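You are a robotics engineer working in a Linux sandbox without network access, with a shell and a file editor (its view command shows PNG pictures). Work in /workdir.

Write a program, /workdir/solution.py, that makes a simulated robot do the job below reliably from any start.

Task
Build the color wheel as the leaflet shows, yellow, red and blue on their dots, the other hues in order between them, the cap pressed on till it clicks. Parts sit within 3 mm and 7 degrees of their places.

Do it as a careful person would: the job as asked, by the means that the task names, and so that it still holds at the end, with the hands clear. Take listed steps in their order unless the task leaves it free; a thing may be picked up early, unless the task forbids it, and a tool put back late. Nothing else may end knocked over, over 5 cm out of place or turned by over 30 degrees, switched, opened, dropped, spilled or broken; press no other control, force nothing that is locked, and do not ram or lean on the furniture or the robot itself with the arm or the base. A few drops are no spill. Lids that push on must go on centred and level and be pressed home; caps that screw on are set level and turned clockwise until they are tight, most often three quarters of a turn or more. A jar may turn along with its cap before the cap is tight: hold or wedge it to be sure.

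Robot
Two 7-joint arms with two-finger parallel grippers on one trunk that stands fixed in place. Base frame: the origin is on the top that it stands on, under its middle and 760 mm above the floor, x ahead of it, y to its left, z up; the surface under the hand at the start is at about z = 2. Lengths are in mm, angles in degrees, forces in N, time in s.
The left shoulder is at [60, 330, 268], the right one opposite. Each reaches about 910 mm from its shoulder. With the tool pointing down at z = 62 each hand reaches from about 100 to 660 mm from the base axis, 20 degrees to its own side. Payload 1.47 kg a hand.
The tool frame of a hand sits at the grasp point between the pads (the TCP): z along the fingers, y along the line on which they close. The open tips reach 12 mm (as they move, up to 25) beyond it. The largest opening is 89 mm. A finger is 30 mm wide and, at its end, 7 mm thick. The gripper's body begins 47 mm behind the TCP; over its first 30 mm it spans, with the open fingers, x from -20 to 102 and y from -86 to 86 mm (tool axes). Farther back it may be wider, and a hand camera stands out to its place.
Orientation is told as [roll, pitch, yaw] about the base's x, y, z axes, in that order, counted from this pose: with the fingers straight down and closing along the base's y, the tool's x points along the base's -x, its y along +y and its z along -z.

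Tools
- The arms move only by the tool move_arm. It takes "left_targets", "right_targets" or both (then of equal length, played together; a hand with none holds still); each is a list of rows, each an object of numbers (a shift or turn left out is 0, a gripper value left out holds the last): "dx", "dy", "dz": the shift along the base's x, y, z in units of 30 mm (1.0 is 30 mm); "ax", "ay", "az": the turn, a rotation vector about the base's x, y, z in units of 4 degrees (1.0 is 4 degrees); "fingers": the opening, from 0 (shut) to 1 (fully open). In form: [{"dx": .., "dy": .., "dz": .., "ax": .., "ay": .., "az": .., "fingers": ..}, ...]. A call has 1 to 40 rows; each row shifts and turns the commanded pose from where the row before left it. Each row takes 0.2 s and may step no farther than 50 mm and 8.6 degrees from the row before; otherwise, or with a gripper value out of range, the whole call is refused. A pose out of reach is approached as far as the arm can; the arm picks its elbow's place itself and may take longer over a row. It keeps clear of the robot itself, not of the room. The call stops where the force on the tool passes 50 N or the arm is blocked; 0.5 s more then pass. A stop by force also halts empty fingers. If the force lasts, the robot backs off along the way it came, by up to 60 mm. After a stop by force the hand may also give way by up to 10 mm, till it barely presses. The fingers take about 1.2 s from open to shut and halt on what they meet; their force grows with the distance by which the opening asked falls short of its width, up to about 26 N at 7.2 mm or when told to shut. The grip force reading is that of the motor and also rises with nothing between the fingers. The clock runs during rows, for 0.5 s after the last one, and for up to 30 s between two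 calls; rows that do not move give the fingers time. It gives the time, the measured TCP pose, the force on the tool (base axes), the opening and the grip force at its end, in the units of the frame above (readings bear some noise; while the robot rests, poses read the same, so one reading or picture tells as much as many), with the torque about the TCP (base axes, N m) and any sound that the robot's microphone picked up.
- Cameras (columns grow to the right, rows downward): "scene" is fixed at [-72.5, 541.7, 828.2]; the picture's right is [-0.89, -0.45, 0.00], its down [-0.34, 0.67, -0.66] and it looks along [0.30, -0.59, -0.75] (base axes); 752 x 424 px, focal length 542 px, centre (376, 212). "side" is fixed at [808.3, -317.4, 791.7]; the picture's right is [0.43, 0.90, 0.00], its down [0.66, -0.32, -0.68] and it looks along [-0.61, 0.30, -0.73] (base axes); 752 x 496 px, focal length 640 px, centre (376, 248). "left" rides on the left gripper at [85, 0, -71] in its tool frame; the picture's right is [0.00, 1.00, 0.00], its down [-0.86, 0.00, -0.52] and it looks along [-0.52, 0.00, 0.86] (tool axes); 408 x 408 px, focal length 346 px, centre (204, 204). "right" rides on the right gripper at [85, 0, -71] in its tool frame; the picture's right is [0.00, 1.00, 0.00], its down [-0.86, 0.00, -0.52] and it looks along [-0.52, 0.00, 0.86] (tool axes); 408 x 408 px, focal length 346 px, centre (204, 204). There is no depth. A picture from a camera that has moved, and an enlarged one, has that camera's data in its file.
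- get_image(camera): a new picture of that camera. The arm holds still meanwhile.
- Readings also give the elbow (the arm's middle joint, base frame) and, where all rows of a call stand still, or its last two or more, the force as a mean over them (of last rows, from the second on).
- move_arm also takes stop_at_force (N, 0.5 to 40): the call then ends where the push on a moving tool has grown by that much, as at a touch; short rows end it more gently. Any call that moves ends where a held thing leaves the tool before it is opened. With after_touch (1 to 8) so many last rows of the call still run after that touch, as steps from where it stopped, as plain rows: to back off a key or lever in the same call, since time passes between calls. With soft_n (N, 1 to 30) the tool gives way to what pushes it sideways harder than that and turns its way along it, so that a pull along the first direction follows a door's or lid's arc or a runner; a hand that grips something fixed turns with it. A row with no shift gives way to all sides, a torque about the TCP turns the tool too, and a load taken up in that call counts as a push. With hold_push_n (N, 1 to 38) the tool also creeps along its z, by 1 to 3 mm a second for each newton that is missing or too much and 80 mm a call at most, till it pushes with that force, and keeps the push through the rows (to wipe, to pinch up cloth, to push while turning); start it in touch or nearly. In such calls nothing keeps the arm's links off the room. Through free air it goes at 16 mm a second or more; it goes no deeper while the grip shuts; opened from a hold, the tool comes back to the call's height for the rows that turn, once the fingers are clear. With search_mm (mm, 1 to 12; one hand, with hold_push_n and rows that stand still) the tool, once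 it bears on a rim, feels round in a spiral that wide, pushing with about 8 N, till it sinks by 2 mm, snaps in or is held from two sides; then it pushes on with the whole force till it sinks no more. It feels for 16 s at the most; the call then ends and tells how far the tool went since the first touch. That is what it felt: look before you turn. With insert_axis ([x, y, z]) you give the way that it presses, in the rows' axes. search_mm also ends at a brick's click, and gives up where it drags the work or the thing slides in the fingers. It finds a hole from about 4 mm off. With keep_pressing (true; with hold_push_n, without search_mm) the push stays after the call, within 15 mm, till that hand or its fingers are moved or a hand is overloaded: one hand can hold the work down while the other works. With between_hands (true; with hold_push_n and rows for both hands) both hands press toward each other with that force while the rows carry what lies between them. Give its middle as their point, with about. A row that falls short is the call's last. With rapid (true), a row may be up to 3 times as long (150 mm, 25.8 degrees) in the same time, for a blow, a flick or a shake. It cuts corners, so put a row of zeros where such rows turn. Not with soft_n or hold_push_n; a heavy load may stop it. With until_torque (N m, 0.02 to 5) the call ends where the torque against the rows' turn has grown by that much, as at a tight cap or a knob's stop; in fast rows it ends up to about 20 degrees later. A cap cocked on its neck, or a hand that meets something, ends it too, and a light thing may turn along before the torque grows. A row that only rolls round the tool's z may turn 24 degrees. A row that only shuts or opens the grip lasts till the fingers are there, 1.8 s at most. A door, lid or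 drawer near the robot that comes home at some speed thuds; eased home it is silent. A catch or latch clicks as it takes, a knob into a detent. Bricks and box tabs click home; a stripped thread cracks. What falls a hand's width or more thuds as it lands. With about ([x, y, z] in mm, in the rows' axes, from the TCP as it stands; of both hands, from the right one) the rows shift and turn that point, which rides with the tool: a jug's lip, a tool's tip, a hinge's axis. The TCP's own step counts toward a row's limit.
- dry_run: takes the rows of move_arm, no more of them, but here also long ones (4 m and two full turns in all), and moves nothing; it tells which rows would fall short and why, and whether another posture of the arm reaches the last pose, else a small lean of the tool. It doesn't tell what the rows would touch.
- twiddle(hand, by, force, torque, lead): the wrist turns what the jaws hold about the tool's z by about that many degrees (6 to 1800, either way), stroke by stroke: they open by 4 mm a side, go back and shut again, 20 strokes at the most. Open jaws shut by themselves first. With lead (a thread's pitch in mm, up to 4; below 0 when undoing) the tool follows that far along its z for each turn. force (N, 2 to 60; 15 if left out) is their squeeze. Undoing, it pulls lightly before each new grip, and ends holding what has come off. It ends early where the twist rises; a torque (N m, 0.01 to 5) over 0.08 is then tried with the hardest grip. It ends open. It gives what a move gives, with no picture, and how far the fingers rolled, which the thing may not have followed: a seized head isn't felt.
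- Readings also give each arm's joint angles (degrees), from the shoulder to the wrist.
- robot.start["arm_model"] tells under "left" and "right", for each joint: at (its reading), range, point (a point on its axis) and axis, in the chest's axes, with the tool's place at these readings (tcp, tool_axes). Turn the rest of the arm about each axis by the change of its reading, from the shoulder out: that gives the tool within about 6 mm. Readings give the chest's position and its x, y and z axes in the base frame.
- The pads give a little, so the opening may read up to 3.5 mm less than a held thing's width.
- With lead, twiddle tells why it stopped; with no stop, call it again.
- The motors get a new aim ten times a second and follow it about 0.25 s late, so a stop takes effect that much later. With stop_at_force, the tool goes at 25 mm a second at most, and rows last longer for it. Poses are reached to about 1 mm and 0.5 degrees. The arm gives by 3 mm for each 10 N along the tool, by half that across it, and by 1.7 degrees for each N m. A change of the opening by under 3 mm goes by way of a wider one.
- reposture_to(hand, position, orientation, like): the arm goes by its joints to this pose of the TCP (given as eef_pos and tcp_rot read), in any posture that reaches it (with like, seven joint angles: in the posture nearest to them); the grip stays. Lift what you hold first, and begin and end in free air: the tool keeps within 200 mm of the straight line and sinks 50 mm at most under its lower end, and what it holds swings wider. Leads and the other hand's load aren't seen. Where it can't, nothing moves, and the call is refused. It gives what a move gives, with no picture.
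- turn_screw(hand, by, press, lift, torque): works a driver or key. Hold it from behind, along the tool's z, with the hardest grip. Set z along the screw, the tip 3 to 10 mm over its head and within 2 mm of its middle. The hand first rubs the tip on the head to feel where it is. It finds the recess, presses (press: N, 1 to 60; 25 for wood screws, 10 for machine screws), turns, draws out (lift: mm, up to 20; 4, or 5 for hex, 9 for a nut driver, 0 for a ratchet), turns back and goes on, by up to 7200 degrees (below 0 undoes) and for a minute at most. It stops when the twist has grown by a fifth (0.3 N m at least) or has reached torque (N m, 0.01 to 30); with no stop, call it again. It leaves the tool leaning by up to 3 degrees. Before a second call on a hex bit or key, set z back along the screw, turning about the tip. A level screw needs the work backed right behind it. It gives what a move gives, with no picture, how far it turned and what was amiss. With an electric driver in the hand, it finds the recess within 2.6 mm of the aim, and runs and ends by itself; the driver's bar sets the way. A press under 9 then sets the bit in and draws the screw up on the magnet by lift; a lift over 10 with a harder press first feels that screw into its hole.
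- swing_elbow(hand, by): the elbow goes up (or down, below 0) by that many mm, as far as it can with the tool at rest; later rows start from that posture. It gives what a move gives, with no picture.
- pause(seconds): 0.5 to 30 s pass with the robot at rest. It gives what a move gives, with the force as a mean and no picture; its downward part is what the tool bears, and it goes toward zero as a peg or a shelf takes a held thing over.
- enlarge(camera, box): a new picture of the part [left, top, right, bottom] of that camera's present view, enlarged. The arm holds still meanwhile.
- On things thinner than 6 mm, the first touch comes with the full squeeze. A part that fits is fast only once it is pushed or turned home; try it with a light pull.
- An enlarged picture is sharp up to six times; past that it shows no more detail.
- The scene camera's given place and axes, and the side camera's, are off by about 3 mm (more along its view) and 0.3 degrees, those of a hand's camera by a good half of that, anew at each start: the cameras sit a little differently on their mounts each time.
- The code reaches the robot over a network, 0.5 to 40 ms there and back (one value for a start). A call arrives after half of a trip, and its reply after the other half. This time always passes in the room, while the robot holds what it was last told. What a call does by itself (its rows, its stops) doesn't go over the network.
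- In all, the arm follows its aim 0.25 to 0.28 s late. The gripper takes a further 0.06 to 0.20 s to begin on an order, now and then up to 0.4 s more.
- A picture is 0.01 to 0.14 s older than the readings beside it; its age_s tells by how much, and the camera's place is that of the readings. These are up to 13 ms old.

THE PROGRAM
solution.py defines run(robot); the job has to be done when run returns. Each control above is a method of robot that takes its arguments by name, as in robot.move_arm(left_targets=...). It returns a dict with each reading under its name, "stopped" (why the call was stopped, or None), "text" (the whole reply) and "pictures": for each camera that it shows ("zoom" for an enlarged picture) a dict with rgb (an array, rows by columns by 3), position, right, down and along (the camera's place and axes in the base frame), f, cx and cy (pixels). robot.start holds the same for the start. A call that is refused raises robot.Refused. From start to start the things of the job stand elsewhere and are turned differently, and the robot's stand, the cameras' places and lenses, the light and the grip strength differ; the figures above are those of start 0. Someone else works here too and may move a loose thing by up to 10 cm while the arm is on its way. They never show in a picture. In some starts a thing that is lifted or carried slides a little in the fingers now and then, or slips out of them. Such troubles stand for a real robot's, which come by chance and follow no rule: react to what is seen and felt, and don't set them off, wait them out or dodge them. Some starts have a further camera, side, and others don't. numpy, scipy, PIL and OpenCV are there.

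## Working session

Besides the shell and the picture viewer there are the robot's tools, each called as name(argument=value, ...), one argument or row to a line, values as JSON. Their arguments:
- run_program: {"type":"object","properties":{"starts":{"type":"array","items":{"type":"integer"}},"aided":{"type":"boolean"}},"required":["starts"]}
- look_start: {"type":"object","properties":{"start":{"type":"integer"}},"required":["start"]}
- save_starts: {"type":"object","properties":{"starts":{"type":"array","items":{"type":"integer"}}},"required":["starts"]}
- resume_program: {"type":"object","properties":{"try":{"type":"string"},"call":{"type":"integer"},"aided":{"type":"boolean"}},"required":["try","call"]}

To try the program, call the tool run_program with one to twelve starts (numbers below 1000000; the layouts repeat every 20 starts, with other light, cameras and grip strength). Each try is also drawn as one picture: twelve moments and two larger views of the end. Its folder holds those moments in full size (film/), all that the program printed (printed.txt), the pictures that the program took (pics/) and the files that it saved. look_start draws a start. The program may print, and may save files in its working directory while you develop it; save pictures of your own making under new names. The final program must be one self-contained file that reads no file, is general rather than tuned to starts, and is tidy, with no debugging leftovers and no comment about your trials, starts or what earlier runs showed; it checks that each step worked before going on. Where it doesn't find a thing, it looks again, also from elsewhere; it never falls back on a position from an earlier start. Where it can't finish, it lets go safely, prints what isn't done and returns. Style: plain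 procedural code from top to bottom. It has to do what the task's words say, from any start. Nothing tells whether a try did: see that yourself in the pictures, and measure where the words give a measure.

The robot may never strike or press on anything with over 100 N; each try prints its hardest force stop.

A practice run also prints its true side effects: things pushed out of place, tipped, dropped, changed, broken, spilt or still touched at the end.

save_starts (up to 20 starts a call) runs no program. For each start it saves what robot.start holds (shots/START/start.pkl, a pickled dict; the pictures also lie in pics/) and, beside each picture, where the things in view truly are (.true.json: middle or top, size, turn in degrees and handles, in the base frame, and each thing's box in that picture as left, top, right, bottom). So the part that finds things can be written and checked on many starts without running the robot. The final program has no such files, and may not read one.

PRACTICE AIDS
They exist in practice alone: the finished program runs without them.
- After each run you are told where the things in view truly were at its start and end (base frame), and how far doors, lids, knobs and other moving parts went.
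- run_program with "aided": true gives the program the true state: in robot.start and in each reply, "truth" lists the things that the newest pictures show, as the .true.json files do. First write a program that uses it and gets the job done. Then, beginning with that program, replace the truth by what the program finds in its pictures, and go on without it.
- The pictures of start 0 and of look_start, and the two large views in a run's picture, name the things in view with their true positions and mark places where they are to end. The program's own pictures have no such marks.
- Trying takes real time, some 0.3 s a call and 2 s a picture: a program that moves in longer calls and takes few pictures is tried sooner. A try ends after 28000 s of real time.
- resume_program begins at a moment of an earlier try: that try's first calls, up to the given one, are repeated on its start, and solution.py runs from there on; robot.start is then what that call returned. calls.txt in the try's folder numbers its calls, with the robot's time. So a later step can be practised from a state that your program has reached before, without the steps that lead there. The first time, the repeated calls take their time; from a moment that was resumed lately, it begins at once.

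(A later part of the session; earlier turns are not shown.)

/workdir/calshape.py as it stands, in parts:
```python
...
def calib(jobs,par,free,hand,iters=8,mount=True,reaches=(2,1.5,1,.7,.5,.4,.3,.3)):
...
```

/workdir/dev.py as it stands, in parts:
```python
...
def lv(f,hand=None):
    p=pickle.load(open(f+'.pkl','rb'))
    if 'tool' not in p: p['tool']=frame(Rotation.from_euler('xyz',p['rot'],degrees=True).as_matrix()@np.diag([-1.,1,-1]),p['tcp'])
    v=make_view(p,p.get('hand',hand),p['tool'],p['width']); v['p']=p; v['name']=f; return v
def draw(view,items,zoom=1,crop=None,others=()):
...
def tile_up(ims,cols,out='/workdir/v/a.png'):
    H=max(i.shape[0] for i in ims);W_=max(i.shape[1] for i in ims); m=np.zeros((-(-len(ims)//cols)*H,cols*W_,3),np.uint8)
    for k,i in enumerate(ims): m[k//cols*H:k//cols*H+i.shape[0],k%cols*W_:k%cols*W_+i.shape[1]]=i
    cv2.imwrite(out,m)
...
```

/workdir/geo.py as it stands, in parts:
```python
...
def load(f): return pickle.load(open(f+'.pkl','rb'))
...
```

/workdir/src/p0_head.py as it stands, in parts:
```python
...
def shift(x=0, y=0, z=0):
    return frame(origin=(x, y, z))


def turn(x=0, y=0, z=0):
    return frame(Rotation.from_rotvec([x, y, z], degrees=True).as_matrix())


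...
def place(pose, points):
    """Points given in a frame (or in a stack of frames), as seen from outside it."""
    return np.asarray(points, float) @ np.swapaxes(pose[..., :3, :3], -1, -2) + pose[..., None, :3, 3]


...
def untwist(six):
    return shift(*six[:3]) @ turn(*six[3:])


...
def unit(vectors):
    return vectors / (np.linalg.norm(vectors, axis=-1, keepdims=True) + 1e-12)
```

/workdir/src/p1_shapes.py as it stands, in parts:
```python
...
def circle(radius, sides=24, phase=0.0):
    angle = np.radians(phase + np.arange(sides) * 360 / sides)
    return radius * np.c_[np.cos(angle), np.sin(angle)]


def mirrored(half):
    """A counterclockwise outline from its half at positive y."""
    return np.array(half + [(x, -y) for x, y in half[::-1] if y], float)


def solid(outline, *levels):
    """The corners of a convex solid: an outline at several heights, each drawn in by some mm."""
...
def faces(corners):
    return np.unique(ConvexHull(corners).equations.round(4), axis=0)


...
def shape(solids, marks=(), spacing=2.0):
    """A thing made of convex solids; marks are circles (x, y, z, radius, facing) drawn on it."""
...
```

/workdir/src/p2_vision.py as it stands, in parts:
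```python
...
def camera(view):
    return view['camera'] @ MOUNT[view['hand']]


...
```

View /workdir/v/a.png

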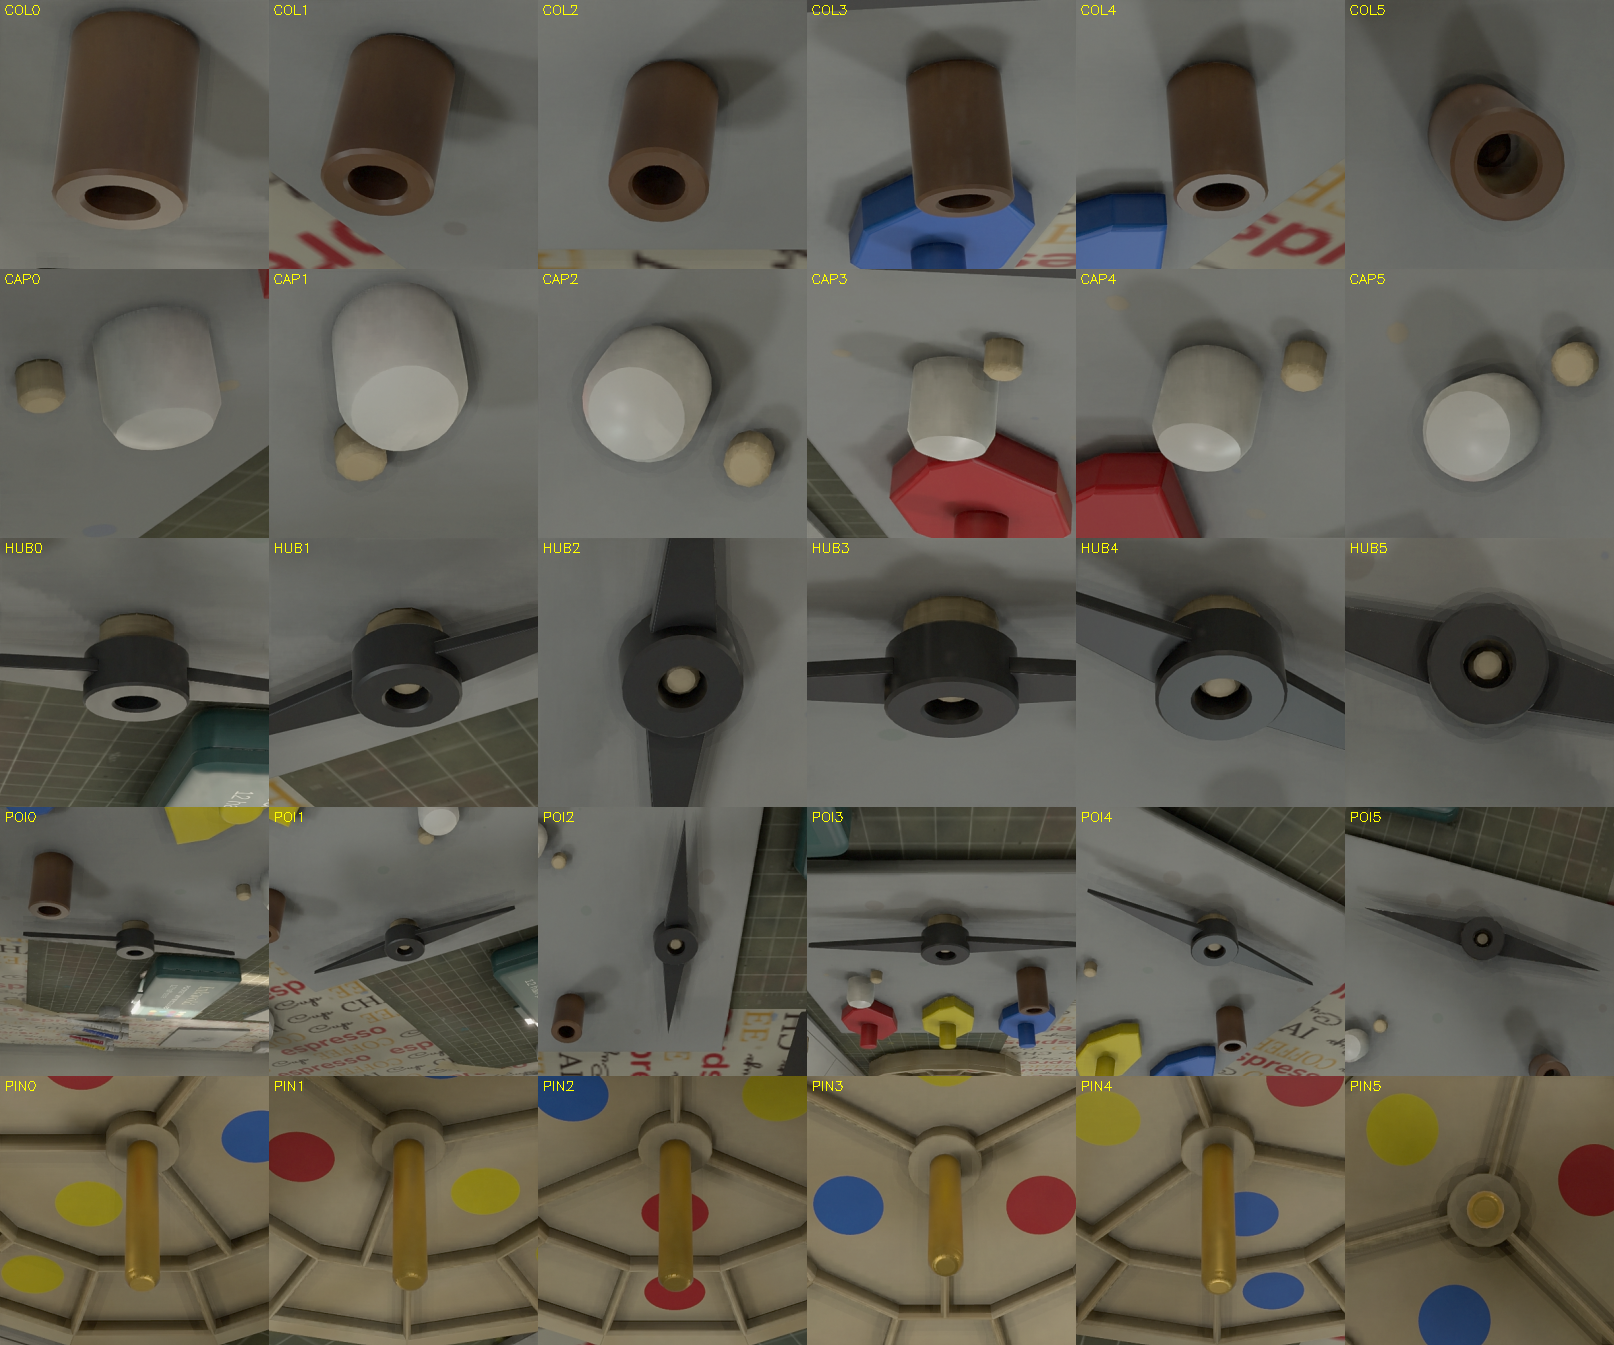

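```bash
cd /workdir; cat > t6.py <<'E'
from calshape import *
d='runs/010_start3/'
L=lambda n,k=6:[lv(d+n+str(i)) for i in range(k)]
def ba(p):
    o=circle(p['a']/np.cos(np.radians(15)),12,15)
    pin=solid(circle(p['pr']),(p['hz'],0),(p['pz']-p['pc'],0),(p['pz'],p['pc'])); hub=solid(circle(p['hr']),(18,0),(p['hz'],0))
    s=shape([solid(o,(p['z0'],0),(p['rz'],0)),pin,hub],[(*(c*r),18.2,p['dr'],1) for c in circle(1,3) for r in (p['r1'],p['r2'])],4)
    s['faces'][0]=faces(solid(o,(0,0),(18,0))); return s
pb=dict(a=89.7,z0=0,rz=24,pr=4,hz=22.5,pz=65.5,pc=2,hr=9.5,dr=9.6,r1=30.45,r2=67.9)
MOUNT['right']=untwist(np.load('v/cal3r.npy'))
jobs=[[L('BR')+L('PIN'),ba,shift(267,60,2),None,(9,9,9,9,9,9)]]
calib(jobs,pb,list(pb),'right',reaches=(3,2,2,1.5,1,.7,.5,.4,.3,.3))
B=jobs[0][2]
ims=[draw(v,[(ba(pb),B)]) for v in L('BR')[1:3]+L('PIN')[1:3]]
jobs=[[L('BL'),ba,B,None,(9,9,9,9,9,9)]]
calib(jobs,dict(pb),['a'],'left',reaches=(4,4,3,3,2,2,1.5,1,.7,.5,.4,.3,.3))
def tl(p,sq):
    plate=solid(mirrored([(p['xo'],p['wo']),(-p['xi'],p['wi'])]),(0,0),(p['t']-p['c'],0),(p['t'],p['c']))
    k=solid(mirrored([(p['s'],p['s']),(-p['s'],p['s'])]),(p['t']-1,0),(p['hs']-p['ck'],0),(p['hs'],p['ck'])) if sq else solid(circle(p['r']),(p['t']-1,0),(p['h']-p['ck'],0),(p['h'],p['ck']))
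    return shape([plate,k])
par=dict(xo=15,xi=15,wo=20,wi=12,c=.5,t=8,s=6,hs=22,r=6,h=25,ck=.7)
F=(9,9,9,.3,.3,9)
jobs=[[L('TY'),lambda p:tl(p,0),shift(267,315,10),(54,14,.4,1.1),F],[L('TA'),lambda p:tl(p,1),shift(325,260,10)@turn(z=-8),(38,14,.4,1.1),F],[L('TG'),lambda p:tl(p,0),shift(267,260,10)@turn(z=180),(129,25,.3,1.1),F]]
calib(jobs,par,['xo','xi','wo','wi','c','t','s','hs','r','h'],'left',mount=False,reaches=(3,2,2,1.5,1,.7,.5,.4,.3,.3))
def ce(p):
    plate=solid(mirrored([(p['x0'],p['y0']),(p['x1'],p['y1']),(p['x2'],p['y2']),(p['x3'],p['y3'])]),(0,0),(p['t']-.5,0),(p['t'],.5))
    return shape([plate,solid(circle(p['r']),(p['t']-1,0),(p['h']-.7,0),(p['h'],.7))])
pc=dict(par,x0=18.8,y0=13.2,x1=5.8,y1=36,x2=-4,y2=41.3,x3=-19,y3=16.3)
jobs=[[L('CEN',5),ce,shift(265,-163,10),(54,14,.4,1.1),F]]
calib(jobs,pc,['x0','y0','x1','y1','x2','y2','x3','y3','t','h','r'],'right',mount=False)
def co(p): return shape([solid(circle(p['r']),(0,0),(p['h'],0))],[(0,0,p['h'],p['i'],1)])
def ca(p): return shape([solid(circle(p['r']),(0,0),(p['h1'],0),(p['h'],p['c']))],[(0,0,p['h'],p['r']-p['c'],1)])
def po(p):
    bl=[solid(mirrored([(p['L'],p['w1']),(8,p['w0'])])*s,(p['b0'],0),(p['b1'],0)) for s in (1,-1)]
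    return shape([solid(circle(p['r']),(0,0),(p['h'],0))]+bl,[(0,0,p['h'],p['i'],1)])
def pe(p): return shape([solid(circle(p['r']),(0,0),(p['h']-1,0),(p['h'],1))])
for name,b,p,pose,V in (('col',co,dict(r=8,h=24,i=4.6),shift(218,-243,10),L('COL')),('cap',ca,dict(r=8,h1=12,h=15,c=1.7),shift(321,-229,10),L('CAP')),('poi',po,dict(r=11,h=10,i=4.7,L=60,w1=.4,w0=6.5,b0=3,b1=5.5),shift(267,-298,17),L('HUB')+L('POI'))):
    jobs=[[V,b,pose,None,(9,9,9,.3,.3,3)]]
    calib(jobs,p,list(p),'right',mount=False,reaches=(6,5,4,3,3,2,2,1.5,1,.7,.5,.4,.3,.3))
    ims+=[draw(v,[(b(p),jobs[0][2])]) for v in (V[1],V[3],V[-2],V[-1])]
tile_up(ims,4); pickle.dump(MOUNT,open('v/mount10.pkl','wb'))
E
python t6.py | cut -c1-420
```

```text
rms [0.14 0.17 0.18 0.16 0.22 0.14 0.09 0.11 0.14 0.08 0.08 0.15]
{'a': (89.65, 0.61), 'z0': (2.95, 0.22), 'rz': (23.08, 0.07), 'pr': (3.88, 0.04), 'hz': (22.89, 0.1), 'pz': (66.11, 1.71), 'pc': (2.41, 1.78), 'hr': (9.53, 0.08), 'dr': (9.39, 0.07), 'r1': (30.0, 0.21), 'r2': (67.12, 0.46)} mount [-1.07  1.28  0.87 -0.03  0.03  0.01]
[266.65  60.32   3.05  -0.08  -0.02   0.06]
rms [0.17 0.19 0.21 0.2  0.18 0.2 ]
{'a': (89.93, 0.09)} mount [ 1.74 -0.25 -3.17  0.02 -0.38  0.44]
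[267.44  58.75   2.43  -0.02  -0.07  -0.41]
rms [0.11 0.17 0.05 0.08 0.09 0.13 0.1  0.16 0.12 0.08 0.09 0.14 0.12 0.22 0.07 0.07 0.07 0.16]
{'xo': (14.87, 0.06), 'xi': (14.98, 0.07), 'wo': (20.14, 0.05), 'wi': (12.15, 0.05), 'c': (0.76, 0.6), 't': (8.1, 0.57), 's': (5.71, 0.08), 'hs': (21.6, 0.17), 'r': (6.11, 0.06), 'h': (24.04, 0.12)} mount [ 1.74 -0.25 -3.17  0.02 -0.38  0.44]
[267.3  314.39  11.2    0.07   0.12  -0.5 ]
[325.31 258.63  11.39   0.03  -0.17  -8.4 ]
[267.1  259.17  11.28  -0.18  -0.57 179.4 ]
rms [0.1  0.06 0.1  0.13 0.13]
{'x0': (18.48, 0.15), 'y0': (13.01, 0.19), 'x1': (5.41, 0.23), 'y1': (35.7, 0.22), 'x2': (-4.39, 0.16), 'y2': (41.18, 0.11), 'x3': (-18.95, 0.15), 'y3': (16.04, 0.17), 't': (7.44, 0.16), 'h': (23.62, 0.25), 'r': (6.14, 0.12)} mount [-1.07  1.28  0.87 -0.03  0.03  0.01]
[ 264.69 -162.53   12.37    0.01   -0.35    0.07]
rms [0.09 0.07 0.09 0.1  0.08 0.12]
{'r': (8.47, 0.03), 'h': (23.15, 0.1), 'i': (4.38, 0.08)} mount [-1.07  1.28  0.87 -0.03  0.03  0.01]
[ 216.27 -240.58   11.18   -0.26    0.26    1.3 ]
rms [0.06 0.05 0.09 0.08 0.08 0.13]
{'r': (8.03, 0.04), 'h1': (12.07, 0.26), 'h': (15.07, 0.11), 'c': (1.4, 0.06)} mount [-1.07  1.28  0.87 -0.03  0.03  0.01]
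[ 317.62 -227.33   10.72   -0.18    0.      2.16]
rms [0.1  0.09 0.1  0.1  0.1  0.11 0.2  0.14 0.16 0.09 0.09 0.19]
{'r': (10.78, 0.03), 'h': (10.56, 0.08), 'i': (3.63, 0.09), 'L': (61.81, 0.17), 'w1': (-0.05, 0.05), 'w0': (6.14, 0.04), 'b0': (4.06, 0.07), 'b1': (6.47, 0.07)} mount [-1.07  1.28  0.87 -0.03  0.03  0.01]
[ 266.59 -297.63   17.15   -0.62    0.      0.03]
```

View /workdir/v/a.png

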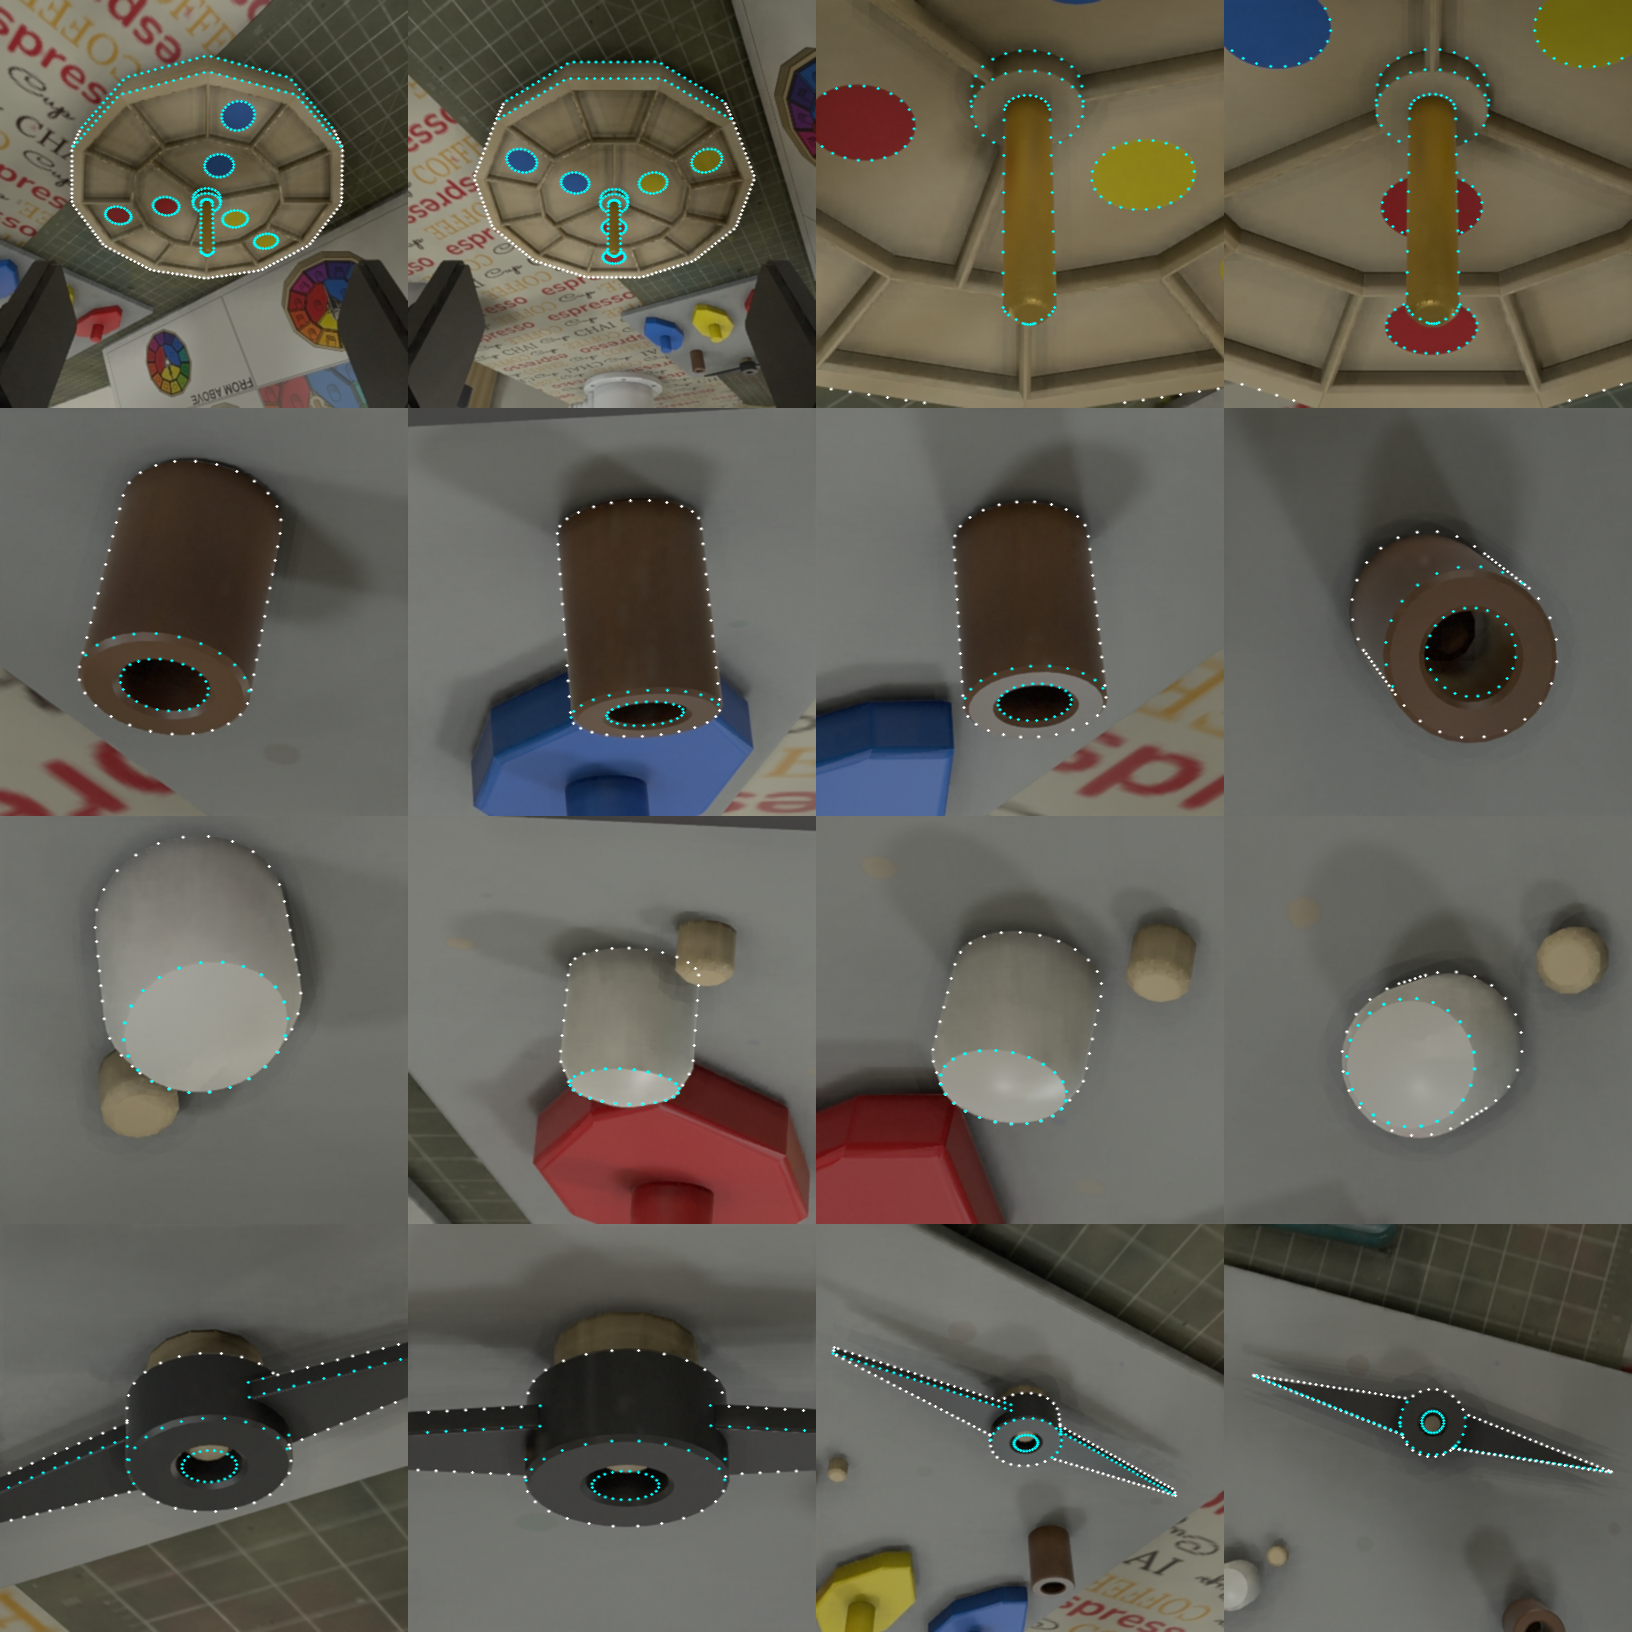

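```bash
cd /workdir; cat > t6.py <<'E'
from calshape import *
d='runs/010_start3/'
L=lambda n,k=6:[lv(d+n+str(i)) for i in range(k)]
def ba(p):
    o=circle(p['a']/np.cos(np.radians(15)),12,15)
    pin=solid(circle(p['pr']),(p['hz'],0),(p['pz']-2,0),(p['pz'],2)); hub=solid(circle(p['hr']),(18,0),(p['hz'],0))
    s=shape([solid(o,(p['z0'],0),(p['rz'],0)),pin,hub],[(*(c*r),18.2,p['dr'],1) for c in circle(1,3) for r in (p['r1'],p['r2'])],4)
    s['faces'][0]=faces(solid(o,(0,0),(18,0))); return s
pb=dict(a=89.5,z0=1,rz=23,pr=3.9,hz=23,pz=66,hr=9.5,dr=9.4,r1=30,r2=67.1)
MOUNT['right']=untwist(np.load('v/cal3r.npy'))
V=L('BR')+L('PIN')+[lv('runs/004_start3/'+n,'right') for n in 'base0 base1 base2 base3 base4 base5 base6 near0 near1 far0 far1 lft0 lft1 near6 far6'.split()]+[lv('runs/009_start3/'+n) for n in 'br0 br1 sr00 sr01'.split()]
jobs=[[V,ba,shift(267,60,2.5),None,(9,9,9,9,9,9)]]
calib(jobs,pb,list(pb),'right',reaches=(3,2,2,1.5,1,.7,.5,.4,.3,.3))
B=jobs[0][2]
ims=[draw(v,[(ba(pb),B)]) for v in [V[i] for i in (19,20,21,22,25,26)]]
ims+=[draw(v,[],crop=(place(B,[(unit(camera(v)[:3,3]-B[:3,3])*[1,1,0]*110+[0,0,10])])[0],50,408)) for v in (V[1],V[2])]
tile_up(ims,4); pickle.dump((MOUNT,B),open('v/mount10r.pkl','wb'))
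E
python t6.py | cut -c1-420
```

```text
rms [0.14 0.16 0.22 0.17 0.2  0.22 0.09 0.1  0.16 0.1  0.1  0.17 0.16 0.1  0.13 0.14 0.12 0.12 0.12 0.33 0.03 0.09 0.17 0.07 0.14 0.19 0.08 0.18 0.14 0.26 0.26]
{'a': (89.82, 0.05), 'z0': (3.3, 0.15), 'rz': (23.12, 0.04), 'pr': (3.85, 0.03), 'hz': (22.88, 0.08), 'pz': (65.97, 0.12), 'hr': (9.54, 0.03), 'dr': (9.4, 0.02), 'r1': (30.12, 0.03), 'r2': (67.27, 0.05)} mount [-0.83  0.74  0.95 -0.08 -0.03  0.03]
[266.74  60.37   2.45  -0.1   -0.04   0.02]
```

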